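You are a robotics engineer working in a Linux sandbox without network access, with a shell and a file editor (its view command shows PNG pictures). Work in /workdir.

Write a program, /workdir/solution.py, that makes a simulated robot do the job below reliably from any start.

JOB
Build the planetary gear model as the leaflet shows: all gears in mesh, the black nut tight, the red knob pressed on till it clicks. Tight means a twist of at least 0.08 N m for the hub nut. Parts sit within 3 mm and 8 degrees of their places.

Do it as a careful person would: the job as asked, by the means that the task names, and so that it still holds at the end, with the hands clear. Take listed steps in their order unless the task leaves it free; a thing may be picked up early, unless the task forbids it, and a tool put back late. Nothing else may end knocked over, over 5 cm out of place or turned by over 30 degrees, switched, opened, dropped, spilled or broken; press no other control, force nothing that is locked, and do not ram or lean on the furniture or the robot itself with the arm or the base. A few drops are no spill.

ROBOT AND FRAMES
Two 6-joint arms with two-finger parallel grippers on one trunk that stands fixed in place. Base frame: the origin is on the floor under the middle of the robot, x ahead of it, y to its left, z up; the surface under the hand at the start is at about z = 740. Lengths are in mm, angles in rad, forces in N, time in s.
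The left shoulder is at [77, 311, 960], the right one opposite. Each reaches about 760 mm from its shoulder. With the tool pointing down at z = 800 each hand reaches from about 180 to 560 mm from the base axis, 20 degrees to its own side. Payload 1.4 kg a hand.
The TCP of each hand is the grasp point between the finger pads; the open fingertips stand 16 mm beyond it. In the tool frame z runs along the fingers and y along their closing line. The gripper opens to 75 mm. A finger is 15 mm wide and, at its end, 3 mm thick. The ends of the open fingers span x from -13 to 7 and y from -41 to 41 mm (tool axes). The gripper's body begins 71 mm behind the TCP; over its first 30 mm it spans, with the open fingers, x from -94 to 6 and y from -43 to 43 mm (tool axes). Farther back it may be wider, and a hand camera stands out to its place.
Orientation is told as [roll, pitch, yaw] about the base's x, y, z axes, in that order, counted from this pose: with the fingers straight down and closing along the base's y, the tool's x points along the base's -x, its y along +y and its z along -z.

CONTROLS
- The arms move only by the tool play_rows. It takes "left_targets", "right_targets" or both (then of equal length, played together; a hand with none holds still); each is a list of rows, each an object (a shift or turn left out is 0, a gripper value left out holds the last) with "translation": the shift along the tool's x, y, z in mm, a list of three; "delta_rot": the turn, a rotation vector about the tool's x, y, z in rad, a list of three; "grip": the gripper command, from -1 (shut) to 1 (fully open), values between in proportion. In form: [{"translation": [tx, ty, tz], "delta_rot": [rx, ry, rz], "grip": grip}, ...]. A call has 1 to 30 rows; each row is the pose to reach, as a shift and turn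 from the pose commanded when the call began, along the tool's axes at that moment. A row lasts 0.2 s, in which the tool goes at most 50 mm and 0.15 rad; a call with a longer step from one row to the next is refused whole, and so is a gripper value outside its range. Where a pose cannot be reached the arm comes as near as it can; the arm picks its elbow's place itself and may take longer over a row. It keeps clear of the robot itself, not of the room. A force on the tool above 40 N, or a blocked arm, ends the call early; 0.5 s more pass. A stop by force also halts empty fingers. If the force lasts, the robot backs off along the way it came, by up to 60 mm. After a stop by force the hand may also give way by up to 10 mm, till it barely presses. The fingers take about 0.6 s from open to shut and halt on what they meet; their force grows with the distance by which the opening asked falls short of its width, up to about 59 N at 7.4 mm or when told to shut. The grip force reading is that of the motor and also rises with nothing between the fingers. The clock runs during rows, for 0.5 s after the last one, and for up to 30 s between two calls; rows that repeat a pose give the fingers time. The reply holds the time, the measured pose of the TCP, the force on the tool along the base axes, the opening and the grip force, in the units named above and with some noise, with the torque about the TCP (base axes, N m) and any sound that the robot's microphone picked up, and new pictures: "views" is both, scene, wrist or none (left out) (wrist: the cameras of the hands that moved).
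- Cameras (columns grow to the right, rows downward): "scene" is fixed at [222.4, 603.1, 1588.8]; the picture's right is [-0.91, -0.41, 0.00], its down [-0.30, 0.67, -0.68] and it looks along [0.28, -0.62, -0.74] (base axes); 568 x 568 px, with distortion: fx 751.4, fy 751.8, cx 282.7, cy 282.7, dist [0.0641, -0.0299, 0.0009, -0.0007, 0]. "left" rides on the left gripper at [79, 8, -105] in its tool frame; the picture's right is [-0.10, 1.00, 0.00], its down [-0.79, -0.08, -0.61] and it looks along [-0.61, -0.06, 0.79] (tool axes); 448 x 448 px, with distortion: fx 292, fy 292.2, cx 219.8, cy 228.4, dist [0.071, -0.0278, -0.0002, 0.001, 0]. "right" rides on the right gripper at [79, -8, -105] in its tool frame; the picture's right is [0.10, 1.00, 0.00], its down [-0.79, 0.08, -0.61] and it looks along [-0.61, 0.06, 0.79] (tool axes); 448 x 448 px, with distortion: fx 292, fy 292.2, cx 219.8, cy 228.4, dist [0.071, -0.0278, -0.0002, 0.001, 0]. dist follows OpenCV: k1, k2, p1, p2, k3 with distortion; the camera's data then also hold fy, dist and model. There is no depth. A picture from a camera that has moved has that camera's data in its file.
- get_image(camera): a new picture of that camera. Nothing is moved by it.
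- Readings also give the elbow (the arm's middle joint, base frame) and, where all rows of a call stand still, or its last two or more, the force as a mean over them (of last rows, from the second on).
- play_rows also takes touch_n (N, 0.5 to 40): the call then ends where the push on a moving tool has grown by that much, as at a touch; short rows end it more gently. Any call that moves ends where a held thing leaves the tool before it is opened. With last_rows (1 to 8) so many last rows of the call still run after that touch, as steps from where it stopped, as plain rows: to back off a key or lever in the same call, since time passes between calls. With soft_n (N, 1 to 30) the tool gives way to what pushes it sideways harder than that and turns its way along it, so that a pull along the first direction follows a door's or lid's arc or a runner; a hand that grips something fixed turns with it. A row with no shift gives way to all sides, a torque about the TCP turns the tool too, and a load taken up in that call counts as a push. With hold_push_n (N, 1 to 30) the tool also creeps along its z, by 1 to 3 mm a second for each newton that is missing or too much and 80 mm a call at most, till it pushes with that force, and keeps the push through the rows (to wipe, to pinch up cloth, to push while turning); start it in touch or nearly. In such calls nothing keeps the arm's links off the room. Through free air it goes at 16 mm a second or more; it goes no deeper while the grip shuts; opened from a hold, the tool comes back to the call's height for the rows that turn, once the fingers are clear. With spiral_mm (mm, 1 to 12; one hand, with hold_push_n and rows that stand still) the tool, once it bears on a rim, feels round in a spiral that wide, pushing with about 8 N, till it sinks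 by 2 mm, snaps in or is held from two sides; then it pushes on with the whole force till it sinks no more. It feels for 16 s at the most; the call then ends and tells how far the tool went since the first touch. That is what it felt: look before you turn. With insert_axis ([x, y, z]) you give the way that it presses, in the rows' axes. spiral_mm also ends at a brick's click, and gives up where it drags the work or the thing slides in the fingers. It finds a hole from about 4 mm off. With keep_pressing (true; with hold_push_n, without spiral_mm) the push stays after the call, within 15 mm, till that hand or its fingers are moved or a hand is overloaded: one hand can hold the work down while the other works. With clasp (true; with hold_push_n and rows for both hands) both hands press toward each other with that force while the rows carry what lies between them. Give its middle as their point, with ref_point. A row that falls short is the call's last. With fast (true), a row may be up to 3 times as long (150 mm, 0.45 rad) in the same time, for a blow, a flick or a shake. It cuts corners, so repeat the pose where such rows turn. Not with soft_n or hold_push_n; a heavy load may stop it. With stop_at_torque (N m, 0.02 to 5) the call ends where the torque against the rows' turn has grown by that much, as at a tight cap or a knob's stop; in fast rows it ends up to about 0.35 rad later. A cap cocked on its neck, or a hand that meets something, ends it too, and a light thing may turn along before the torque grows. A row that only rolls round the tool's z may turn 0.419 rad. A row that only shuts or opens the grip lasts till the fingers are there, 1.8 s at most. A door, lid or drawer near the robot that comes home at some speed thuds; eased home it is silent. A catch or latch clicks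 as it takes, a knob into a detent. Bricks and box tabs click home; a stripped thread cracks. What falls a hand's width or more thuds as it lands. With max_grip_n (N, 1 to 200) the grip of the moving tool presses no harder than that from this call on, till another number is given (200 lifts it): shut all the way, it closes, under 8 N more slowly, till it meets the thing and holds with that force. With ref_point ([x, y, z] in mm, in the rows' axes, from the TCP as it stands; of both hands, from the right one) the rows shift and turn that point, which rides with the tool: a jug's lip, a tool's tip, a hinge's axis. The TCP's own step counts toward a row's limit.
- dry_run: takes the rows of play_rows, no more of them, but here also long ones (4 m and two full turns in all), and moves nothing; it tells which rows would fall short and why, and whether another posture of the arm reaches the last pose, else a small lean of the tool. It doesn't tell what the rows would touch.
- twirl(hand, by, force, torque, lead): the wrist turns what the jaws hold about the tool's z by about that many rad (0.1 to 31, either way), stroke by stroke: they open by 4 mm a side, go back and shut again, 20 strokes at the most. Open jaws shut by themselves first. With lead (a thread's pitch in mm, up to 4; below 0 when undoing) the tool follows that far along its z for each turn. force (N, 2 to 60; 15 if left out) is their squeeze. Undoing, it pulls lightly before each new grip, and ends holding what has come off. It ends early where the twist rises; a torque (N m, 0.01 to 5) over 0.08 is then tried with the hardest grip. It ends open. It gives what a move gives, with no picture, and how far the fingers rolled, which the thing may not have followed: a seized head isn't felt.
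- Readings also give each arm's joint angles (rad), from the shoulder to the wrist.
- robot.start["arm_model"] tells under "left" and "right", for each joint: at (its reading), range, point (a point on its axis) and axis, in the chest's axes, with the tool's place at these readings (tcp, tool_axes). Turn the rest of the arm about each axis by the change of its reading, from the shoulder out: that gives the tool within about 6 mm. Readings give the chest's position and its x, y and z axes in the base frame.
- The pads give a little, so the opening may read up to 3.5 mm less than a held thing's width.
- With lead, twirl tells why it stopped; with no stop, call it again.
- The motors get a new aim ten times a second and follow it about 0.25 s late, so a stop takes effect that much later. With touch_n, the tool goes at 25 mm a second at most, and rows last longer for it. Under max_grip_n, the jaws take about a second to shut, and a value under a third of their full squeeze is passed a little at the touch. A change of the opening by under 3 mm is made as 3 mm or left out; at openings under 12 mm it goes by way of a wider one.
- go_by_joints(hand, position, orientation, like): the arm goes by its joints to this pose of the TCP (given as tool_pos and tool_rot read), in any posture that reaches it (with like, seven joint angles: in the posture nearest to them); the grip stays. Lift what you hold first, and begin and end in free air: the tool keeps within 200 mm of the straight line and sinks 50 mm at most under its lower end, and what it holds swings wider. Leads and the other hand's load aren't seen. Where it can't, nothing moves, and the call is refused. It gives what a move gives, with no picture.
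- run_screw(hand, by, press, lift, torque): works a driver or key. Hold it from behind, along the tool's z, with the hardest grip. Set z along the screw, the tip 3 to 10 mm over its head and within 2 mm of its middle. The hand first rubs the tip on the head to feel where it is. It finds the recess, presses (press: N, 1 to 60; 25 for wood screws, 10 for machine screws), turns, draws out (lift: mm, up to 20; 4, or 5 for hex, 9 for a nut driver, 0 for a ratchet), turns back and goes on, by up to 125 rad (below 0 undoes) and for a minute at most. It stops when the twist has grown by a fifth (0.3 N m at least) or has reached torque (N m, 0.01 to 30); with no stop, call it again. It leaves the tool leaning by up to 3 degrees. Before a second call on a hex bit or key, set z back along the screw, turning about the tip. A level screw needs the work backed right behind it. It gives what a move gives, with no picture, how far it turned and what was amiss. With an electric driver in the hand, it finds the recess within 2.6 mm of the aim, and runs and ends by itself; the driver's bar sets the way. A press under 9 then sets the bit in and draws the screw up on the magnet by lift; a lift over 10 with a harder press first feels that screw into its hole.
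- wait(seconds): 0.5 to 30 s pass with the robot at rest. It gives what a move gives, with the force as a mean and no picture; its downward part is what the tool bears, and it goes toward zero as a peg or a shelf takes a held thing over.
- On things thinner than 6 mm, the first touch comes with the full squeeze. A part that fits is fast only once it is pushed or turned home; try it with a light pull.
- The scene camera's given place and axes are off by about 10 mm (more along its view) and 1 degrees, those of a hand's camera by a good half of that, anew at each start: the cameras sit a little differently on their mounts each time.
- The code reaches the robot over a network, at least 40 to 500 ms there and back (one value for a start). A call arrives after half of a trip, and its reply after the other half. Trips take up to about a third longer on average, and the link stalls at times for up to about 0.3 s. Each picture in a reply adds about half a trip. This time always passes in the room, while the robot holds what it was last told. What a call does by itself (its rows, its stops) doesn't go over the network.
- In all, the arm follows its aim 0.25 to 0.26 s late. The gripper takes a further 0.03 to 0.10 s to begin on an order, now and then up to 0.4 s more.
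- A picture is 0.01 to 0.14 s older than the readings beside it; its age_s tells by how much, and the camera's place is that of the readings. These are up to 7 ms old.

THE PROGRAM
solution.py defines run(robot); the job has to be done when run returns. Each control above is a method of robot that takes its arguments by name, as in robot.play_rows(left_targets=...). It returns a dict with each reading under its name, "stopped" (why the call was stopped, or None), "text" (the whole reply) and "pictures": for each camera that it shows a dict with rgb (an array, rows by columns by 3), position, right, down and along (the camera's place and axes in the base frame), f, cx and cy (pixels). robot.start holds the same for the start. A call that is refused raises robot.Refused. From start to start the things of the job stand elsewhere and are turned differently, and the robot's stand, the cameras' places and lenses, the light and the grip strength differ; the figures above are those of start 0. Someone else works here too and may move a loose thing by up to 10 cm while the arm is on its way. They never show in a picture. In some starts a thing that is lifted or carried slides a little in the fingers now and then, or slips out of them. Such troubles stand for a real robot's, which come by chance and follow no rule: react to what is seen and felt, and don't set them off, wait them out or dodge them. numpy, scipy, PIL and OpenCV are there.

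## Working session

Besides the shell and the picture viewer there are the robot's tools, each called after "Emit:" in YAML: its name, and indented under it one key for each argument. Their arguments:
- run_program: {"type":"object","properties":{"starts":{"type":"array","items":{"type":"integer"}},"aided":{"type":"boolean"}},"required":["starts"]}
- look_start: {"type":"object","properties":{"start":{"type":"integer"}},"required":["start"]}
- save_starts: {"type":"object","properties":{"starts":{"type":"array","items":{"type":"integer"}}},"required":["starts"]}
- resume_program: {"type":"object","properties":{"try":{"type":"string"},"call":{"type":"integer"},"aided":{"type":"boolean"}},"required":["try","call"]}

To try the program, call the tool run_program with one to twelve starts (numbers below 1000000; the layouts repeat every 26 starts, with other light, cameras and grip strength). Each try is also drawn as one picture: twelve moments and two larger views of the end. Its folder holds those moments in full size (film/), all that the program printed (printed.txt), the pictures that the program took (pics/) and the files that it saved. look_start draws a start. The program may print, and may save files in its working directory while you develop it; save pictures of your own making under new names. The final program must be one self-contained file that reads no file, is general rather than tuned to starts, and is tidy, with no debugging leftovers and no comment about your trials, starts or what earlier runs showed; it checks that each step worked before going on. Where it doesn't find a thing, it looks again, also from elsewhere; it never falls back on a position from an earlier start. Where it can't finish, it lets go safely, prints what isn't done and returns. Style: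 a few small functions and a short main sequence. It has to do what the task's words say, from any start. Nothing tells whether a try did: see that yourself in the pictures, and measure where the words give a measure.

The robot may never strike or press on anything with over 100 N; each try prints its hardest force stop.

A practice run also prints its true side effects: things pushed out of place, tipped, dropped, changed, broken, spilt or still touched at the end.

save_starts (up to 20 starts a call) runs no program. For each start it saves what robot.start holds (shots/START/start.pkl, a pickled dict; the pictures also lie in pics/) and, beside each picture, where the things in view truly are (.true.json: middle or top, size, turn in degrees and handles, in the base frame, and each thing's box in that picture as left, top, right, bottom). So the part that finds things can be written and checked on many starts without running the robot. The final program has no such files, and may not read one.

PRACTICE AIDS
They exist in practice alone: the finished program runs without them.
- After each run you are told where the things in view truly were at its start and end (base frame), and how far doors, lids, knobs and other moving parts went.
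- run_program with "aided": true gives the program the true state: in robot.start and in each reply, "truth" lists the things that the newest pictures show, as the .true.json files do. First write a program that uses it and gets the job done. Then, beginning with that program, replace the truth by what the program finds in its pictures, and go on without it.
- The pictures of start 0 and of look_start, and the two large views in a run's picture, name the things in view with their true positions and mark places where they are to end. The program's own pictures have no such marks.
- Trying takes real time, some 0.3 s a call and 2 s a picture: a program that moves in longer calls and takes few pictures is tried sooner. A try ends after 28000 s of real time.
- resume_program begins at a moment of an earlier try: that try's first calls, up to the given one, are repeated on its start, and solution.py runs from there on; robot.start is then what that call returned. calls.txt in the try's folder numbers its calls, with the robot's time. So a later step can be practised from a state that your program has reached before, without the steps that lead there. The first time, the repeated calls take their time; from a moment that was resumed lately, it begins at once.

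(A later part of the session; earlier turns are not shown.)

```bash
cd /workdir; cat src/f_arm.py src/g_bench.py
```

```text
# ---------------------------------------------------------------- one arm

FRICTION = np.array([8.5, 26, 18, 15, 15, 14]) / 1000  # rad by which a joint trails its command
BACKLASH = np.array([3.1, 1.7, 0.5, 0.4, 1.7, 1.9]) / 1000  # rad by which it trails its own reading
RUN_UP = np.array([8, 20, 15, 20, 14, 14]) / 1000  # rad that it needs to settle into sliding one way
STIFFNESS = np.array([80, 80, 80, 10, 10, 10]) * 1000.0  # N mm per rad
AHEAD = joints_of(np.zeros(3), flat(300, 0, -60) @ DOWN)[0]


class Mishap(Exception):
    """A step went wrong in a way that calls for a fresh look."""


class Arm:
    """Moves one hand by its joints, and knows where it truly is from the readings and what its camera taught it."""

    def __init__(self, robot, side):
        self.robot, self.side, self.sign = robot, side, 1 if side == "left" else -1
        self.told_foot = np.array(robot.start["chest position"]) + [60, 300 * self.sign, 0]
        self.grip, self.weight, self.load, self.hold, self.parked, self.clicks = 1.0, 0.0, None, None, False, 0
        self.note(robot.start)
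        self.aim, self.unsure, self.partner, self.trim = self.read, True, None, np.zeros((2, 6))
        picture = robot.start["pictures"][side]
        self.wood = wood_in(picture["rgb"][:len(picture["rgb"]) // 3])
        self.told_mount = self.seen_mount = inv(self.read) @ View(picture, self.wood).pose
        self.correct(np.zeros(15))

    def correct(self, errors):
        """Allows for these errors of the joints' readings, the camera's mount and the foot's place.
        Straight ahead of the shoulder, those of the joints turn the tool without shifting it."""
        self.errors, self.offsets, self.mount = errors, errors[:6], nudged(np.eye(4), errors[6:12]) @ self.seen_mount
        self.foot = self.told_foot + errors[12:] + (tool_of(self.told_foot, AHEAD) - tool_of(self.told_foot, AHEAD + self.offsets))[:3, 3]

    def note(self, reply):
        self.reply, self.opening = reply, reply[self.side + "_opening"]
        rotation = Rotation.from_euler("xyz", reply[self.side + "_tool_rot"]).as_matrix()
        self.read = pose(reply[self.side + "_tool_pos"], rotation) @ DOWN
        self.clicks += "snap" in reply["text"] or "click" in reply["text"]

    @property
    def joints(self):
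        read, aim = joints_of(self.told_foot, np.array([self.read, self.aim]))[0]
        return read + self.offsets + sag(read) + BACKLASH * np.tanh(4 * (read - aim) / FRICTION)

    @property
    def tool(self):
        return tool_of(self.foot, self.joints)

    def solve(self, frame):
        """The joints for a tool frame; beyond the arm's reach, the tool leans outward till it gets there."""
        x, y = unit(frame[:2, 3] - self.foot[:2])
        joints, room = joints_of(self.foot, np.array([nudged(frame, [0, 0, 0, y * lean, -x * lean, 0]) for lean in np.arange(0, 0.8, 0.02)]))
        return np.clip(joints[(room > 0).argmax()], LOW_LIMITS, HIGH_LIMITS)

    def look(self):
        view = View(self.robot.get_image(camera=self.side)["pictures"][self.side], self.wood)
        self.read = view.pose @ inv(self.told_mount)
        view.arm, view.joints, view.opening = self, self.joints - self.offsets, self.opening
        self.place(view)
        keep(view)  # dev
        return view

    def place(self, view):
        view.tool = tool_of(self.foot, view.joints + self.offsets)
        view.pose, view.blockers = view.tool @ self.mount, [(fingers(view.opening), view.tool), (BODY, view.tool)]

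    def own(self, view):
        """The view in the tool's frame."""
        view = copy(view)
        view.pose, view.blockers = self.mount, [(mesh, np.eye(4)) for mesh, _ in view.blockers]
        return view

    def steps(self, start, end):
        """Tool frames from start to end, both joints, each within a row's limits of the one before."""
        step = gap(tool_of(self.told_foot, start), tool_of(self.told_foot, end))
        if length(step[:3]) < 48 and length(step[3:]) < 0.145:
            return [tool_of(self.told_foot, end)]
        return self.steps(start, (start + end) / 2) + self.steps((start + end) / 2, end)

    def send(self, targets):
        """Plays these rows, and tells why they ended early if they did. After a stop, neither arm's aim is known."""
        self.note(self.robot.play_rows(**{self.side + "_targets": targets}))
        remark(self.reply)  # dev
        if self.reply["stopped"]:
            self.unsure = self.partner.unsure = True
        elif "out of reach" in self.reply["text"]:
            self.unsure = True
            return "out of reach"
        return self.reply["stopped"]

    def take_aim(self):
        """Commands the pose that the arm is in, so that its aim is known again."""
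        self.note(self.robot.wait(seconds=0.5))
        self.aim, (position, orientation, like) = self.read, (self.reply[self.side + key] for key in ("_tool_pos", "_tool_rot", "_joint angles"))
        with suppress(self.robot.Refused):
            self.note(self.robot.go_by_joints(hand=self.side, position=position, orientation=orientation, like=like))
            self.unsure = bool(self.reply["stopped"])
            self.partner.unsure |= self.unsure
        log("   resync", self.side, self.unsure, gap(self.aim, self.read)); remark(self.reply)  # dev

    def play(self, rows, push=0.0):
        """Commands these joints, a row each, pushing down with so many newtons; raises Mishap at an early end."""
        if self.unsure:
            self.take_aim()
        loads = self.weight - np.broadcast_to(push, len(rows))
        rows = [row - self.offsets - sag(row) + (load and load * levers(row, PAD) / STIFFNESS) for row, load in zip(rows, loads)]
        rows = [joints_of(self.told_foot, self.aim)[0], *np.clip(rows, LOW_LIMITS - 0.05, HIGH_LIMITS + 0.06)]
        frames, self.parked = [frame for pair in zip(rows, rows[1:]) for frame in self.steps(*pair)], False
        for first in range(0, len(frames), 30):
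            steps, self.aim = inv(self.aim) @ frames[first:first + 30], frames[:first + 30][-1]
            trouble = self.send([{"translation": list(step[:3, 3]), "delta_rot": list(turn_of(step)), "grip": self.grip} for step in steps])
            if trouble:
                self.aim = self.read
                raise Mishap(trouble)

    def open(self, opening):
        self.grip = float(np.clip(opening / 37.5 - 1, -1, 1))
        if self.send([{"grip": self.grip}]):
            self.send([{"grip": self.grip}])

    def follow(self, frames, push=0.0):
        """Moves through the frames, a row each, with each joint's command ahead by its friction."""
        last, lead, rows = self.joints, np.zeros(6), []
        for joints in map(self.solve, frames):
            lead, last = np.clip(lead + 4 * (joints - last), -FRICTION, FRICTION), joints
            rows.append(joints + lead)
        self.play(rows + rows[-1:], np.pad(np.broadcast_to(push, len(rows)), (0, 1), "edge"))

    def glide(self, goal, pace=12.0):
        start = self.tool
        step = gap(start, goal)
        count = int(max(length(step[:3]) / pace, length(step[3:]) / 0.08)) + 2
        self.follow([nudged(start, step * share) for share in np.arange(1, count + 1) / count])

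    def rise(self, height, pace=12.0):
        self.glide(raised(self.tool, height), pace)

    def sink(self, goal, rise=12, depth=0):
        """Backs up, then comes down through the goal and on by depth, with every joint sliding its own fixed way
        so that friction repeats itself. Gives the joints wanted at the end, and the trim for that way."""
        heights = np.r_[np.linspace(rise, 0, 9), -np.linspace(0, depth, int(depth / 4 + 1.9))[1:], -depth]
        path = np.array([self.solve(raised(goal, height)) for height in heights])
        way = np.array([1, 1, 1 if path[8, 2] > path[0, 2] else -1, -1, -1, 1])
        trim = self.trim[int(way[2] > 0)]
        fade = np.maximum(1 - (1 - heights[:, None] / rise) * [1.6, 1, 1, 1, 1.6, 1.6], 0)
        path -= way * np.maximum(RUN_UP - way * (path[8] - path[0]), 0) * fade
        self.play([path[0] - way * FRICTION] * 2 + list(path + way * FRICTION + trim))
        return path[-1], trim

    def land(self, goal, within=2.0, rise=12):
        """Comes to rest on a goal in free air, and learns from the miss."""
        for _ in range(3):
            wanted, trim = self.sink(goal, rise)
            miss = gap(self.tool, goal)
            if length(miss[:3]) < 7:
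                trim[:] = np.clip(trim + 0.4 * (wanted - self.joints), -0.02, 0.02)
            log("   land", miss[:3], np.degrees(miss[3:]), (self.joints - wanted) * 1000, trim * 1000)  # dev
            if length(miss[:3] * [1, 1, 0.5]) < within:
                break

    def points(self):
        """Points of the hand and its load, in the tool's frame."""
        return np.r_[hand_points(self.opening), carry(self.hold, self.load.kind.points)] if self.load else hand_points(self.opening)

    def travel(self, goal, parts, floor=70):
        """Goes to the goal by the joints, as high as the parts on the way require; on long ways, floor mm up at least."""
        relief, points = Relief([part for part in parts if part is not self.load], 15), self.points()
        start, end = self.joints, self.solve(goal)
        ends = gap(self.tool, goal)
        relief.heights = np.maximum(relief.heights + 15, TABLE + floor * (length(ends[:2]) > 60))
        count = int(max(length(ends[:3]) / 36, np.abs(end - start).max() / 0.1, length(ends[3:]) / 0.11)) + 3
        frames = [tool_of(self.foot, joints) for joints in np.linspace(start, end, count)]
        needs = ndimage.maximum_filter1d(np.maximum([-relief.headroom(carry(frame, points)) for frame in frames], 0), 3)
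        lifts = np.minimum(np.maximum.accumulate(needs), np.maximum.accumulate(needs[::-1])[::-1])
        rows = [self.solve(raised(frame, lift)) for frame, lift in zip(frames, lifts)]
        if lifts[0] > 3:
            self.rise(lifts[0])
        leads = FRICTION * np.clip((end - start) * 20, -1, 1)
        self.play([row + leads for row in rows[1:] + rows[-1:]])
        if lifts[-1] > 3:
            self.glide(goal)


# ---------------------------------------------------------------- finding things

LYING = [4, 4, 3, 0.012, 0.012, 0.15]  # the doubt about a part that lies on the table
ARM_DOUBT = np.r_[0.007, 0.006, 0.006, 0.045, 0.035, 0.045, [0.5] * 3, [0.007] * 3, 3, 3, 2]  # that about an arm's errors
COUNTS = {RACK: 1, PLANET: 3, SUN: 1, RING: 1, KEEPER: 1, CRANK: 1, NUT: 1, KNOB: 1, BEARING: 3}


def viewpoints(arm, point, distance, parts, yaws=(0, -0.5, 0.5, -1, 1, -1.4, 1.4), pitches=(0, 0.2, 0.4, 0.6, 0.8)):
    """Free tool frames from which the point shows in the middle of the picture's open half, plainest first."""
    heading, frames = np.arctan2(*(point - arm.foot)[1::-1]), []
    relief, points = Relief([part for part in parts if part is not arm.load], 15), arm.points()
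    for yaw, pitch in sorted(((yaw, pitch) for yaw in yaws for pitch in pitches), key=lambda pair: abs(pair[0]) + 1.5 * abs(pair[1])):
        frame = pose(point) @ flat(yaw=heading + yaw) @ tipped(-pitch) @ DOWN @ pose(np.array([0.33, 0, -0.94]) * distance - arm.mount[:3, 3])
        if joints_of(arm.foot, frame)[1] > 0.05 and off_trunk(frame) > 15 and relief.headroom(carry(frame, points)) > 20:
            frames.append(frame)
    return frames


def calibrate(arms, groups):
    """Corrects the arms so that all sightings of the base agree. A group holds the sightings of one place, each as
    (view, the base's frame in the camera's). Gives the last place; or None, and changes nothing, if they don't agree."""
    guesses, before = [group[0][0].pose @ group[0][1] for group in groups], [arm.errors for arm in arms]

    def places(values):
        return [flat(*guess[:2, 3] + 30 * part[:2], TABLE, yaw_of(guess) + 0.2 * part[2]) for guess, part in zip(guesses, values[30:].reshape(-1, 3))]

    def misfit(values):
        for arm, errors in zip(arms, values[:30].reshape(2, 15) * ARM_DOUBT):
            arm.correct(errors)
        gaps = np.ravel([gap(place, tool_of(view.arm.foot, view.joints + view.arm.offsets) @ view.arm.mount @ seen) * [1, 1, 1, 200, 200, 200]
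                         for place, group in zip(places(values), groups) for view, seen in group])
        return np.r_[values, gaps / (1 + gaps ** 2 / 2) ** 0.25]

    values = least_squares(misfit, np.zeros(30 + 3 * len(groups)), max_nfev=30).x
    spread = np.percentile(np.abs(misfit(values)[-6 * len(groups[-1]):]), 70)
    log("calibrated %.2f %.1f" % (spread, np.abs(values).max()), [a.errors * ([1e3] * 6 + [1] * 3 + [1e3] * 3 + [1] * 3) for a in arms], truly(Part(BASE, places(values)[-1])))  # dev
    if spread < 1.5 and np.abs(values).max() < 4.5:
        return places(values)[-1]
    for arm, errors in zip(arms, before):
        arm.correct(errors)


def find_fingers(arm, views):
    """Corrects the camera's mount by where the open fingers show in its pictures."""
    views = [arm.own(view) for view in views if view.arm is arm]
    for view in views:
        view.blockers = [(BODY, flat(20))]
    frame, support = fit(views, fingers(views[0].opening), np.eye(4), [6, 6, 6, 0.002, 0.002, 0.002], widths=(12, 8) + WIDE)
    log("fingers", frame[:3, 3], support)  # dev
    if support < FOUND:
        raise Mishap(f"the {arm.side} camera doesn't show the fingers")
    arm.seen_mount = inv(frame) @ arm.seen_mount
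    arm.correct(arm.errors)


def table_in(views):
    """Which cells of a relief are table: the outline round the largest patch of wood."""
    colours = np.array([top_view(view, Relief.CORNER, np.array(Relief.SHAPE) // 4, TABLE, 4) for view in views])
    patches = ndimage.label(ndimage.binary_opening(2 * (colours == WOOD).sum(0) > (colours < 9).sum(0), iterations=3))[0]
    cells = np.argwhere(patches == np.bincount(patches.ravel())[1:].argmax() + 1)
    return cv2.fillConvexPoly(np.zeros(Relief.SHAPE, np.uint8), cv2.convexHull(4 * cells[:, ::-1].astype(np.int32)), 1)


def bearing_rests(rack, point):
    """How a bearing seen near this point may lie at the rack: on a peg, leaning on a post, on the strip or beside it."""
    x, y = carry(inv(rack), point)[:2]
    post = min(POSTS, key=lambda post: abs(post[0] - x))
    distance, rests = np.hypot(x - post[0], y), []
    if distance < 13:
        rests.append(flat(*post, 12))
    if 6 < distance < 24:
        rests.append(flat(*post, 0, np.arctan2(y, x - post[0])) @ flat(14, 0, 8.8) @ tipped(0.37))
    if distance > 12:
        rests.append(flat(x, y, 5 if abs(x) < 75 and abs(y) < 18 else 0))
    return [rack @ rest for rest in rests]


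class Bench:
    """The two arms and what is known of the things on the table."""

    def __init__(self, robot):
        self.robot, self.arms = robot, [Arm(robot, "right"), Arm(robot, "left")]
        self.arms[1].partner, self.arms[0].partner = self.arms
        self.parts, self.sightings, self.base, self.table = [], [], None, None
        TRUTH["bench"] = self  # dev

    def all(self, kind):
        return [part for part in self.parts if part.kind is kind]

    def others(self, part):
        """The things that stay where they are when this one is carried."""
        return [other for other in self.parts if other is not part and (part is not self.base or other.seat is None)]

    def around(self, part):
        """The meshes that may hide a part."""
        loads = [arm.load for arm in self.arms]
        return [other.placed for other in self.parts if other not in (part, *loads) and not other.lost
                and length(other.centre - part.centre) < 30 + other.kind.radius + part.kind.radius]

    def within_reach(self, point):
        cell = np.clip((point[:2] - Relief.CORNER).astype(int), 0, np.subtract(Relief.SHAPE, 1))
        return self.table[tuple(cell)] and point[0] > 190 and any(length((point - arm.foot)[:2]) < 790 for arm in self.arms)

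    def go(self, arm, goal):
        self.park(arm.partner)
        arm.travel(goal, self.parts)

    def look_from(self, arm, frame):
        """A picture from this tool frame, or from as near to it as the arm came."""
        with suppress(Mishap):
            self.go(arm, frame)
        return arm.look()

    def park(self, arm):
        if not arm.parked:
            arm.travel(flat(*arm.foot[:2], 0, arm.sign * 0.6) @ flat(270, 0, 940) @ DOWN, self.parts)
            arm.parked = True

    def overview(self):
        views = []
        for arm in self.arms:
            arm.open(75)
            for swing, reach, pitch in [(-0.25, 290, 0), (-0.25, 430, 0.4), (0.25, 430, 0.4), (0.7, 430, 0.4), (0.85, 300, 0), (0.3, 290, 0)]:
                views.append(self.look_from(arm, flat(*arm.foot[:2], 0, -arm.sign * swing) @ flat(reach, 0, 950) @ tipped(-pitch) @ DOWN))
        return views

    def views_of(self, point, distance, count):
        """Pictures of a point from a few sides, by the nearer arm."""
        arm = min(self.arms, key=lambda arm: length(arm.foot - point))
        arm.open(75)
        frames = next((frames for extra in (0, 50, 120) if (frames := viewpoints(arm, point, distance + extra, self.parts))), [])
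        return [self.look_from(arm, frame) for frame in frames[:3 * count:3]]

    def spot(self, views, kind, known=()):
        """The likeliest places of a kind in the views, apart from each other and from the known places, best first."""
        found, taken = [], list(known)
        for view in views:
            axis = view.pose[:3, :3] @ [0, -0.35, 1]
            centre = view.pose[:3, 3] + axis * (TABLE - view.pose[2, 3]) / axis[2]
            for rest in raised(np.array(kind.rests), TABLE):
                for score, frame in search(view, kind, rest, centre, 340, 2.5, count=COUNTS.get(kind, 1) + 2):
                    middle = carry(frame, kind.middle)
                    if score > 0.35 and self.within_reach(middle):
                        found.append(search(view, kind, rest, middle, 30 + kind.radius, 1.5)[0])
        found.sort(key=lambda item: -item[0])
        log("spot", kind.name, [("%.2f" % s, carry(f, kind.middle)[:2].round()) for s, f in found[:6]])  # dev
        frames = []
        for score, frame in found:
            middle = carry(frame, kind.middle)
            if score > 0.45 and self.within_reach(middle) and all(length((middle - other)[:2]) > 35 for other in taken):
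                frames.append(frame)
                taken.append(middle)
        return frames

    def varied_views(self, arm):
        """Pictures of the base from postures that differ as much as they can."""
        arm.open(75)
        for distance in 240, 300, 370:
            frames = viewpoints(arm, self.base.centre - [0, 0, 12], distance, self.parts, pitches=(-0.3, 0, 0.25, 0.5, 0.7))
            if len(frames) > 5:
                break
        joints, chosen = joints_of(arm.foot, np.reshape(frames, (-1, 4, 4)))[0], [0][:len(frames)]
        while len(chosen) < min(7, len(frames)):
            chosen.append(length((joints[:, None] - joints[chosen]) * [1, 1, 1, 1, 1, 0.5]).min(1).argmax())
        for index in sorted(chosen, key=lambda index: joints[index, 5] + joints[index, 4]):
            yield self.look_from(arm, frames[index])

    def learn_arms(self):
        """Calibrates both arms on the bare base; tells whether their sightings of it agree."""
        group = []
        for view in (view for arm in self.arms for view in self.varied_views(arm)):
            guesses = [frame for score, frame in search(view, BASE, flat(z=TABLE), self.base.centre, 190, 2, count=2) if score > 0.3]
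            found = [fit_part([view], BASE, guess, [15, 15, 15, 0.08, 0.08, 0.1], widths=(12, 8, 8) + WIDE) for guess in [*guesses, self.base.frame]]
            frame, support = max(found, key=lambda item: item[1] - (tilt_of(item[0]) > 0.17))
            log("sight", view.number, frame[:3, 3], np.degrees(turn_of(frame)), "%.2f" % support, ["%.2f" % s for _, s in found])  # dev
            if support > 0.44 and tilt_of(frame) <= 0.17:
                group.append((view, inv(view.pose) @ frame))
                self.set_base(on_table(frame))
        frame = calibrate(self.arms, self.sightings + [group]) if len(group) > 5 else None
        if frame is not None:
            self.set_base(frame)
            self.sightings.append(group)
        return frame is not None

    def find_bearings(self, views, guesses=()):
        """The frames of the bearings at the rack, clearest first."""
        rack, found = self.all(RACK)[0], []
        frame, support = fit_part(views, RACK, rack.frame, [6, 6, 4, 0.012, 0.012, 0.05], widths=(8,) + WIDE)
        log("rack", frame[:3, 3], np.degrees(turn_of(frame)), "%.2f" % support)  # dev
        if support > FOUND:
            rack.frame = frame
        darks = [frame for _, frame in search(views[-1], BEARING, raised(rack.frame, 9), rack.centre, 105, 1.0, [BLACK], 6)]
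        for rest in (rest for dark in [*darks, *guesses] for rest in bearing_rests(rack.frame, dark[:3, 3])):
            tilt = 0.1 if tilt_of(inv(rack.frame) @ rest) > 0.1 else 0.02
            found.append(fit(views, BEARING.mesh, rest, [3, 3, 0.7, tilt, tilt, 0.01], [rack.placed], WIDE))
        frames = []
        for frame, support in sorted(found, key=lambda item: -item[1]):
            if all(length((frame - other)[:2, 3]) > 17 for other in frames) and shows(views[-1], BEARING, frame, support, [rack.placed]):
                frames.append(frame)
                log("  bearing", frame[:3, 3], np.degrees(tilt_of(frame)).round(), "%.2f" % support, truly(Part(BEARING, frame)))  # dev
        return frames

    def at_rack(self, part):
        return part.kind is BEARING and any((np.abs(carry(inv(rack.frame), part.centre)[:2]) < [88, 31]).all() for rack in self.all(RACK))

    def notice(self, view, part):
        """Finds a loose part in the view, up to a hand's width from where it was; tells how far it has gone."""
        kind, old = part.kind, part.centre
        if self.at_rack(part):
            frames = [frame for frame in self.find_bearings([view], [part.frame]) if length(frame[:3, 3] - old) < 20]
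        else:
            frames, others = [], self.lookalikes(part)
            guesses = [(score - length(carry(frame, kind.middle) - old) / 500, frame) for rest in kind.rests
                       for score, frame in search(view, kind, raised(rest, TABLE), old, 125 + kind.radius, 1.5, count=len(others) + 1)
                       if score > 0.3 and self.within_reach(carry(frame, kind.middle))
                       and all(length((carry(frame, kind.middle) - other)[:2]) > kind.radius + 5 for other in others)]
            guesses = [frame for _, frame in sorted(guesses, key=lambda item: -item[0])[:2]]
            for frame in guesses + [on_table(part.frame)] * (not part.lost):
                frames.append(fit_part([view], kind, frame, self.doubt(part), self.around(part)))
            log("  notice", kind.name, ["%.2f" % s for _, s in frames])  # dev
            frames = [frame for frame, support in sorted(frames, key=lambda item: -item[1])
                      if support > FOUND and shows(view, kind, frame, support, self.around(part))]
        if not frames:
            return np.inf
        part.frame, part.lost = turned_like(kind, frames[0], part.frame), False
        log("  noticed", view.number, kind.name, part.centre, part.centre - old, truly(part))  # dev
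        return length((part.centre - old)[:2])

    def doubt(self, part):
        return np.add(LYING, [0, 0, 0, 0.05, 0.05, 0] if part.kind is KNOB or tilt_of(part.frame) > 0.1 else 0)

    def locate(self, view, part):
        return self.sight_base(view) if part is self.base else self.notice(view, part)

    def lookalikes(self, part):
        """The middles of the known parts that might be taken for this one."""
        return [other.centre for other in self.parts if other is not part and not other.lost
                and (other.kind is part.kind or {other.kind, part.kind} == {BEARING, NUT})]

    def guesses(self, part):
        """Frames in which a lost part may lie: where it was, near there, at the rack, or anywhere on the table."""
        known, spot = self.lookalikes(part), part.centre * [1, 1, 0] + [0, 0, TABLE]
        yield part.frame
        yield from self.spot(self.views_of(spot, 270, 2), part.kind, known)[:3]
        if part.kind is BEARING:
            yield from self.racked(known)
        yield from self.spot(self.overview(), part.kind, known)[:3]

    def racked(self, known=()):
        """The frames of the bearings at the rack, apart from those at the known places."""
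        rack = self.all(RACK)[0]
        views = [] if rack.lost else self.views_of(rack.centre, 200, 2)
        if not views or self.notice(views[0], rack) > 25:
            self.seek(rack)
            views = self.views_of(rack.centre, 200, 2)
        return [frame for frame in self.find_bearings(views) if all(length(frame[:3, 3] - place) > 15 for place in known)]

    def seek(self, part):
        old = part.frame
        for guess in self.guesses(part):
            part.frame = turned_like(part.kind, guess, old)
            if any(self.locate(view, part) < np.inf for view in self.views_of(part.centre, 170 + part.kind.radius, 1)):
                return
        part.frame = old
        raise Mishap(f"the {part.kind.name} is nowhere to be seen")

    def set_base(self, frame):
        self.base.frame = frame
        for part in self.parts:
            if part.seat is not None:
                part.frame = frame @ part.seat

    def base_guesses(self, view):
        """Where the base was, then where the view suggests that it has been slid to."""
        old = on_table(self.base.frame)
        yield old
        for score, guess in search(view, BASE, flat(z=TABLE), old[:3, 3], 220, 2, list(range(1, 9)), count=3):
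            if score > 0.2 and length((guess - old)[:2, 3]) < 125:
                yield turned_like(BASE, guess, old)

    def sight_base(self, view):
        """Places the base, and all that is built on it, by this view; tells how far it has gone."""
        old, found = self.base.frame, []
        held = [(view.arm.load.kind.mesh, view.tool @ view.arm.hold)] if view.arm.load else []
        fast = [part for part in self.all(KEEPER) if part.home]
        mesh = joined([(BASE.mesh, np.eye(4))] + [(KEEPER.mesh, part.seat) for part in fast])
        for guess in self.base_guesses(view):
            others = held + [(part.kind.mesh, guess @ part.seat) for part in self.parts if part.seat is not None and part not in (view.arm.load, *fast)]
            found.append(fit([view], mesh, guess, [6, 6, 4, 0.001, 0.001, 0.03], others, (8,) + WIDE))
            log("  base", view.number, gap(old, found[-1][0]) * [1, 1, 1, 57, 57, 57], "%.2f" % found[-1][1])  # dev
            if found[-1][1] > FOUND:
                break
        frame, support = max(found, key=lambda item: item[1])
        self.base.lost = support < FOUND - 0.08
        if self.base.lost:
            return np.inf
        self.set_base(frame)
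        return length((frame - old)[:2, 3])

    def settle(self, view, part, heights=(0,), turns=1):
        """Finds a built-in part over its seat, from these heights and so many turns, and notes how it is turned.
        Tells how far it stands over the seat; infinite if it doesn't show."""
        kind, seat = part.kind, self.base.frame @ part.seat
        tilt = 0.04 if kind is CRANK else 0.02
        doubt = [0.4 + (kind is RING), 0.4 + (kind is RING), 3 if len(heights) > 1 else 0.7, tilt, tilt, 0.15]
        others = self.around(part) + ([(view.arm.load.kind.mesh, view.tool @ view.arm.hold)] if view.arm.load else [])
        tries = [fit([view], kind.mesh, seat @ flat(z=height, yaw=yaw), doubt, others, WIDE[1:3]) for height in heights for yaw in circle(turns, kind.same)]
        frame, support = fit([view], kind.mesh, max(tries, key=lambda found: found[1])[0], doubt, others, WIDE[2:])
        log("  settle", view.number, kind.name, gap(seat, frame) * [1, 1, 1, 57, 57, 57], "%.2f" % support, "col %.2f" % colour_share(view, kind, frame, others), truly(Part(kind, frame)))  # dev
        if not shows(view, kind, frame, support, others):
            return np.inf
        part.frame, part.seat = frame, part.seat @ flat(yaw=yaw_of(inv(seat) @ frame))
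        return gap(seat, frame)[2]

    def survey(self):
        """Calibrates the arms on the base and finds the other parts; one that doesn't show is marked as lost."""
        views = self.overview()
        for arm in self.arms:
            find_fingers(arm, views)
        for view in views:
            view.arm.place(view)
        self.table = table_in(views)
        for frame in self.spot(views, BASE)[:2]:
            self.base = Part(BASE, frame)
            self.parts = [self.base]
            if self.learn_arms() or self.learn_arms():
                break
        else:
            raise Mishap("the base wasn't found")
        for view in views:
            view.arm.place(view)
        self.table = table_in(views)
        for kind, count in COUNTS.items():
            frames = self.racked() if kind is BEARING else self.spot(views, kind)
            self.parts += [Part(kind, frame) for frame in frames[:count]]
            self.parts += [Part(kind, flat(480, 0, TABLE), lost=True) for _ in range(count - len(frames))]
        return True
```

```bash
cd /workdir; cat src/h_plan.py src/i_work.py
```

```text
# ---------------------------------------------------------------- choosing the hand, the grip and the place

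Grip = namedtuple("Grip", "frame width fits")  # the tool's frame in the part's; whether it will do for building in
Move = namedtuple("Move", "arm grip goal final")
PITCHES = np.array([0, 0.25, 0.45, 0.6, 0.72, 0.82])
PLAY = 16  # mm by which the fingers open wider than the part


def grips(width, spots, fits=True, pitches=PITCHES, frame=np.eye(4)):
    """Grips with the pads' middle at each (x, y, z, yaw), the tool pitched about the line on which they close."""
    return [Grip(frame @ flat(*spot) @ tipped(-pitch) @ DOWN @ pose(-PAD), width, fits and abs(pitch) < 0.3)
            for spot in spots for pitch in pitches]


def all_round(x, y, z, count=24, start=0.0):
    return [(x, y, z, start + yaw) for yaw in circle(count)]


LAID = inv(KNOB.rests[0])
RIGHTING = grips(18.8, [(6, 0, 9.4, np.pi)], False, [0.72], LAID)[0]  # a grip by which the lying knob can be stood up
GRIPS = {
    BASE: grips(7.6, all_round(0, 0, 57)),
    BEARING: grips(21, all_round(0, 0, 6.5)),
    PLANET: grips(39.7, all_round(0, 0, 8, 12, np.pi / 12)),
    SUN: grips(20, all_round(0, 0, 23)) + grips(18, all_round(0, 0, 31), False, (0.9, 1.0)),
    RING: grips(13.4, [spot for angle in circle(18) + np.pi / 36 for spot in all_round(57.9 * np.cos(angle), 57.9 * np.sin(angle), 8, 2, angle + np.pi / 2)]),
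    KEEPER: [grip for skew in (0, -0.35, 0.35) for x, y in PINS for grip in grips(19, all_round(x, y, 5.5, 2, np.arctan2(y, x) + skew), not skew)],
    CRANK: grips(26, all_round(0, 0, 5.5, 2)) + grips(6, all_round(52, 0, 16), False),
    NUT: grips(27.4, all_round(0, 0, 11)),
    KNOB: (grips(18.8, all_round(0, 0, 19)) + grips(18.8, all_round(6, 0, 9.4, 2), False, np.r_[PITCHES, -PITCHES[1:4]], LAID)
           + grips(26, all_round(0, 0, 9, 2, np.pi / 2), False, frame=LAID)),
}


def strain(arm, tools, spare=0.04):
    """How awkward each of these tool frames is for the arm; infinite if it can't come down on it with some rad to spare."""
    (joints, room), high, trunk = joints_of(arm.foot, tools), joints_of(arm.foot, raised(tools, 25))[1], off_trunk(tools)
    cost = 2 * np.arccos(np.clip(-tools[..., 2, 2], -1, 1)) + 0.15 * np.abs(joints[..., 5]) + 2 * np.maximum(0.35 - room, 0)
    return np.where((np.minimum(room, high) > spare) & (trunk > 12), cost + np.maximum(40 - trunk, 0) / 60, np.inf)


def crowding(reliefs, tool, openings):
    """How close the hand comes to other things there, by a narrow and a wide relief; infinite if it would touch."""
    points = carry(tool, np.concatenate([hand_points(opening) for opening in openings]))
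    narrow, wide = (relief.headroom(points) for relief in reliefs)
    return np.inf if narrow < -3.5 else 0.6 * (wide < -3.5)


def best_move(bench, arms, part, goals, costs, final, spare=0.04):
    """The easiest way for one of the arms to take the part to one of the goals, or None."""
    reliefs, options, sunk = [Relief(bench.others(part), margin) for margin in (3, 8)], [], part.sunk
    for arm, grip in product(arms, GRIPS[part.kind]):
        tool = part.frame @ grip.frame
        cost = strain(arm, tool) if grip.fits or not final else np.inf
        if cost < np.inf and len(goals):
            way = gap(arm.tool, tool)
            cost += 6 * abs(tool[2, 1]) + 0.1 * length(way[3:]) + 0.2 * arm.parked - (length(way[:2]) < 25 and length(way[3:]) < 0.07)
            cost += crowding(reliefs, raised(tool, sunk), (grip.width, grip.width + PLAY))
            totals = cost + costs + strain(arm, goals @ grip.frame, spare) * (1 + final)
            options += [(totals[index], Move(arm, grip, goals[index], final)) for index in totals.argsort()[:24]]
    best, found = np.inf, None
    for cost, move in sorted(options, key=lambda option: option[0]):
        if cost >= best:
            break
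        cost += crowding(reliefs, move.goal @ move.grip.frame, (move.grip.width, move.grip.width + 10))
        if cost < best:
            best, found = cost, move
    if found: log("plan", part.kind.name, found.arm.side, "final" if final else found.goal[:3, 3], "cost %.2f" % best, "tilt %.2f" % tilt_of(part.frame @ found.grip.frame @ DOWN), "rolls", [joints_of(found.arm.foot, f @ found.grip.frame)[0][5].round(1) for f in (part.frame, found.goal)])  # dev
    return found


def clear_of_trunk(frames):
    """Whether a base in each of these frames leaves the hand room at all its pins."""
    return (frames[..., 0, :2] @ np.transpose(PINS)).min(-1) + frames[..., 0, 3] > 291


def builders(bench):
    """The arms that reach all over the base with the fingers pointing down."""
    return [arm for arm in bench.arms if 250 < length((bench.base.centre - arm.foot)[:2]) < 435 and clear_of_trunk(bench.base.frame)]


def free_places(bench, part, rests, arms):
    """Frames in which the part would lie on bare table, handy for one of these arms; and what speaks against each."""
    bare = (Relief(bench.others(part), 0).heights == TABLE) * bench.table
    cells = np.mgrid[0:480:20, 200:1200:20].reshape(2, -1).T
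    room = cv2.distanceTransform(bare, cv2.DIST_L2, 5)[tuple(cells.T)] - part.kind.radius
    spots = cells + Relief.CORNER
    strays, ways = np.array([np.abs(length(spots - arm.foot[:2]) - 350) for arm in arms]), length(spots - part.centre[:2])
    costs = strays.min(0) / 100 + np.maximum((110 if part.kind is KNOB else 50) - room, 0) / 30 + ways / 1000 + (ways < 40)
    if part is bench.base:
        costs += np.minimum(strays.max(0), 100) / 50
    good = np.flatnonzero((room > (8 if part is bench.base else 22)) & (strays.min(0) < 75) & (spots[:, 0] > 240))
    good = good[costs[good].argsort()[:150]]
    middle = pose(-part.kind.middle * [1, 1, 0])
    turns = [flat(yaw=yaw) @ middle @ rest for yaw in circle(12) for rest in rests]
    frames = (np.array([flat(*spot, TABLE) for spot in spots[good]]).reshape(-1, 1, 4, 4) @ turns).reshape(-1, 4, 4)
    keep = clear_of_trunk(flat(-8) @ frames) | (part is not bench.base)
    return frames[keep], np.repeat(costs[good], len(turns))[keep]


def next_move(bench, arms, part, seats):
    """Straight to a seat if a grip allows it; else to a place on the table from which one will, upright if that can be done."""
    takers, lying = len(seats) and builders(bench) or bench.arms, tilt_of(part.frame) > 1
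    move = best_move(bench, arms, part, seats, 0, True, 0.28 if builders(bench) else 0.04)
    choices = [([np.eye(4)], [grip for grip in GRIPS[part.kind] if grip.fits]), (part.kind.rests[:1], [RIGHTING])]
    for rests, later in choices[:1 + lying]:
        if not move:
            goals, costs = free_places(bench, part, rests, takers)
            costs += 3 * np.min([strain(arm, goals @ grip.frame) for arm in takers for grip in later], 0)
            move = best_move(bench, arms, part, goals, costs, False)
    return move


def best_drag(bench, arms, part):
    """The arm, and the tool frames from and to which its shut fingertips can drag the part nearer: they come down
    beyond its hub and catch on that, or in its hole."""
    reliefs, points = [Relief(bench.others(part), margin) for margin in (3, 8)], part.points
    axis = part.centre if tilt_of(part.frame) > 1 else part.frame[:3, 3]
    radii, options, lift = length((points - axis)[:, :2]), [], [0, 0, part.sunk]
    for arm, side, lean, aside in product(arms, (-1, 1), np.arange(0.6, 1.2, 0.05), (0, -0.4, 0.4, -0.8, 0.8)):
        top = flat(*axis[:2], points[radii < radii.min() + 4, 2].max(), np.arctan2(*(axis - arm.foot)[1::-1]))
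        start = top @ flat(17 - radii.min()) @ tipped(-lean) @ flat(yaw=side * np.pi / 2) @ DOWN @ flat(-1, 0, -16)
        shift, cost = top[:3, :3] @ [-70 * np.cos(aside), 70 * np.sin(aside), 0], strain(arm, start)
        if cost < np.inf:
            cost += 2 * abs(aside) + 0.1 * length(gap(arm.tool, start)[3:])
            cost += 3 * (min(reliefs[1].headroom(points + lift + share * shift) for share in (0.5, 1)) < -5)
            cost += sum(crowding(reliefs, pose(lift + share * shift) @ start, (0,)) for share in (0, 0.5, 1))
        options.append((cost, arm, start, pose(shift) @ start))
    cost, *drag = min(options, key=lambda option: option[0])
    log("drag", part.kind.name, drag[0].side, "cost %.2f" % cost, "tilt %.2f" % tilt_of(drag[1] @ DOWN))  # dev
    if cost == np.inf:
        part.lost = True
        raise Mishap(f"the {part.kind.name} is out of reach")
    return drag


# ---------------------------------------------------------------- picking up and setting down

BASE_WEIGHT = 7.0


def review(bench, view, part):
    """Finds the part and its loose neighbours in the view; tells how far the part has gone."""
    for other in bench.parts:
        if other is not part and other.seat is None and length(other.centre - part.centre) < 70 + other.kind.radius + part.kind.radius:
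            if other.kind not in (RACK, BEARING) and not other.lost and (np.abs(view.project(other.centre) - view.centre) < 190).all():
                bench.locate(view, other)
                other.lost = False
    gone = bench.locate(view, part)
    if gone == np.inf:
        part.lost = True
        raise Mishap(f"the {part.kind.name} isn't where it was")
    return gone


def draw_near(bench, part):
    """Drags a part that no grip reaches toward the robot; if it stays behind, tries a little to either side."""
    arm, start, _ = best_drag(bench, bench.arms, part)
    arm.open(0)
    bench.go(arm, raised(start, 60))
    for aside in 0, -3.5, 3.5:
        if review(bench, arm.look(), part) > 30:
            return
        start = best_drag(bench, [arm], part)[1]
        bench.go(arm, raised(start, 25))
        arm.land(raised(start, 15), within=4)
        if review(bench, arm.look(), part) > 12:
            return
        start, end = np.array(best_drag(bench, [arm], part)[1:]) @ flat(aside)
        arm.sink(start, 15)
        log("   drag from", aside, gap(start, arm.tool)); arm.look()  # dev
        arm.follow([start] * 3 + [nudged(start, gap(start, end) * share) for share in np.linspace(0, 1, 24) ** 1.3], 2)
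        log("   drag to", gap(end, arm.tool))  # dev
        arm.rise(50)
    review(bench, arm.look(), part)


def grasp(arm, part, grip, rise=18):
    """Comes down round the part from rise mm above, and shuts the fingers on it."""
    goal = part.frame @ grip.frame
    for _ in range(3):
        arm.sink(goal, rise)
        miss = gap(arm.tool, goal)
        log("   sink", miss[:3], np.degrees(miss[3:]))  # dev
        if length(miss[:2]) < 2.2 and abs(miss[2]) < 3:
            break
    if length(miss[:3]) > 7:
        raise Mishap(f"the fingers don't get round the {part.kind.name}")
    arm.open(0)
    log("   shut", arm.opening, grip.width)  # dev
    if abs(arm.opening + 1 - grip.width) > 3.5:
        part.lost = part.seat is None
        arm.open(grip.width + PLAY)
        raise Mishap(f"the fingers missed the {part.kind.name}")
    arm.load, arm.hold = part, inv(arm.tool) @ part.frame
    arm.hold[1, 3] -= (arm.hold @ grip.frame)[1, 3]


def take(bench, part, seats):
    """Picks the part up with a grip that suits its next move, and gives that move; or only drags it nearer."""
    arms = bench.arms
    for height in 65, 28, 28, 28:
        move = next_move(bench, arms, part, seats) or next_move(bench, [arm for arm in bench.arms if arm not in arms], part, seats)
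        if not move:
            return draw_near(bench, part)
        arm, grip = move[:2]
        arm.open(grip.width + PLAY)
        bench.go(arm, raised(part.frame @ grip.frame, height))
        gone = review(bench, arm.look(), part)
        arms = [arm] if gone < 30 else bench.arms
        if height < 65 and gone < 8:
            break
    else:
        raise Mishap(f"the {part.kind.name} keeps moving")
    arm.land(raised(part.frame @ grip.frame, 20), within=3)
    grasp(arm, part, grip)
    arm.weight = BASE_WEIGHT * (part is bench.base)
    arm.rise(25, pace=6)
    return move


def check_hold(arm, view):
    """Measures how the load sits in the fingers."""
    if arm.opening < 3:
        raise Mishap(f"the {arm.load.kind.name} has slipped out")
    mesh, tries = joined([(arm.load.kind.mesh, inv(pose(PAD)) @ arm.hold)]), []
    for doubt, widths in ([2, 0.6, 1.2, 0.012, 0.03, 0.05], WIDE), ([5, 0.6, 4, 0.012, 0.12, 0.05], (12, 8) + WIDE):
        tries.append(fit([arm.own(view)], mesh, pose(PAD), doubt, widths=widths))
        log("  hold", view.number, gap(pose(PAD), tries[-1][0]) * [1, 1, 1, 57, 57, 57], "%.2f" % tries[-1][1])  # dev
        if tries[0][1] > FOUND:
            break
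    frame, support = tries[-1] if tries[-1][1] > tries[0][1] + 0.06 else tries[0]
    if support > 0.2:
        arm.hold = frame @ inv(pose(PAD)) @ arm.hold


def let_go(arm):
    part, arm.load, arm.weight = arm.load, None, 0.0
    if part:
        part.frame = arm.tool @ arm.hold
    with suppress(Mishap):
        arm.follow([raised(arm.tool, 0.5)])
    arm.open(min(arm.opening + 10, 75))
    arm.rise(35, pace=6)


def put_down(bench, arm, goal):
    """Sets the load on the table."""
    part = arm.load
    bench.go(arm, raised(goal @ inv(arm.hold), 35))
    if part is not bench.base:
        check_hold(arm, arm.look())
    arm.sink(goal @ inv(arm.hold), 20, depth=5)
    if arm.weight:
        arm.weight = 0.0
        arm.follow([goal @ inv(arm.hold)] * 5, np.linspace(-BASE_WEIGHT, 1, 5))
    log("   put", gap(arm.tool @ arm.hold, goal))  # dev
    let_go(arm)
    part.frame = on_table(part.frame)
    if part is bench.base:
        bench.set_base(part.frame)


def shift_base(bench):
    """Carries the base by its shaft to where an arm can build on it, and calibrates the arms there."""
    move = take(bench, bench.base, [])
    if move:
        put_down(bench, move.arm, move.goal)
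        bench.learn_arms()


def recover(bench):
    """After a mishap: sets down what is still held, notes where anything fell, and lifts the hands clear."""
    for arm in bench.arms:
        part = arm.load
        if part:
            arm.open(0)
        if part and arm.opening < 3:
            frame, arm.load, arm.weight = arm.tool @ arm.hold, None, 0.0
            part.frame, part.lost = on_table(frame), part.seat is None
        elif part and part.seat is None:
            arm.rise(20)
            goals, costs = free_places(bench, part, [part.kind.rests[0] if tilt_of(arm.tool @ arm.hold) > 1 else np.eye(4)], [arm])
            put_down(bench, arm, goals[(costs + strain(arm, goals @ inv(arm.hold))).argmin()])
        if arm.load or arm.tool[2, 3] < TABLE + 110:
            let_go(arm)
```

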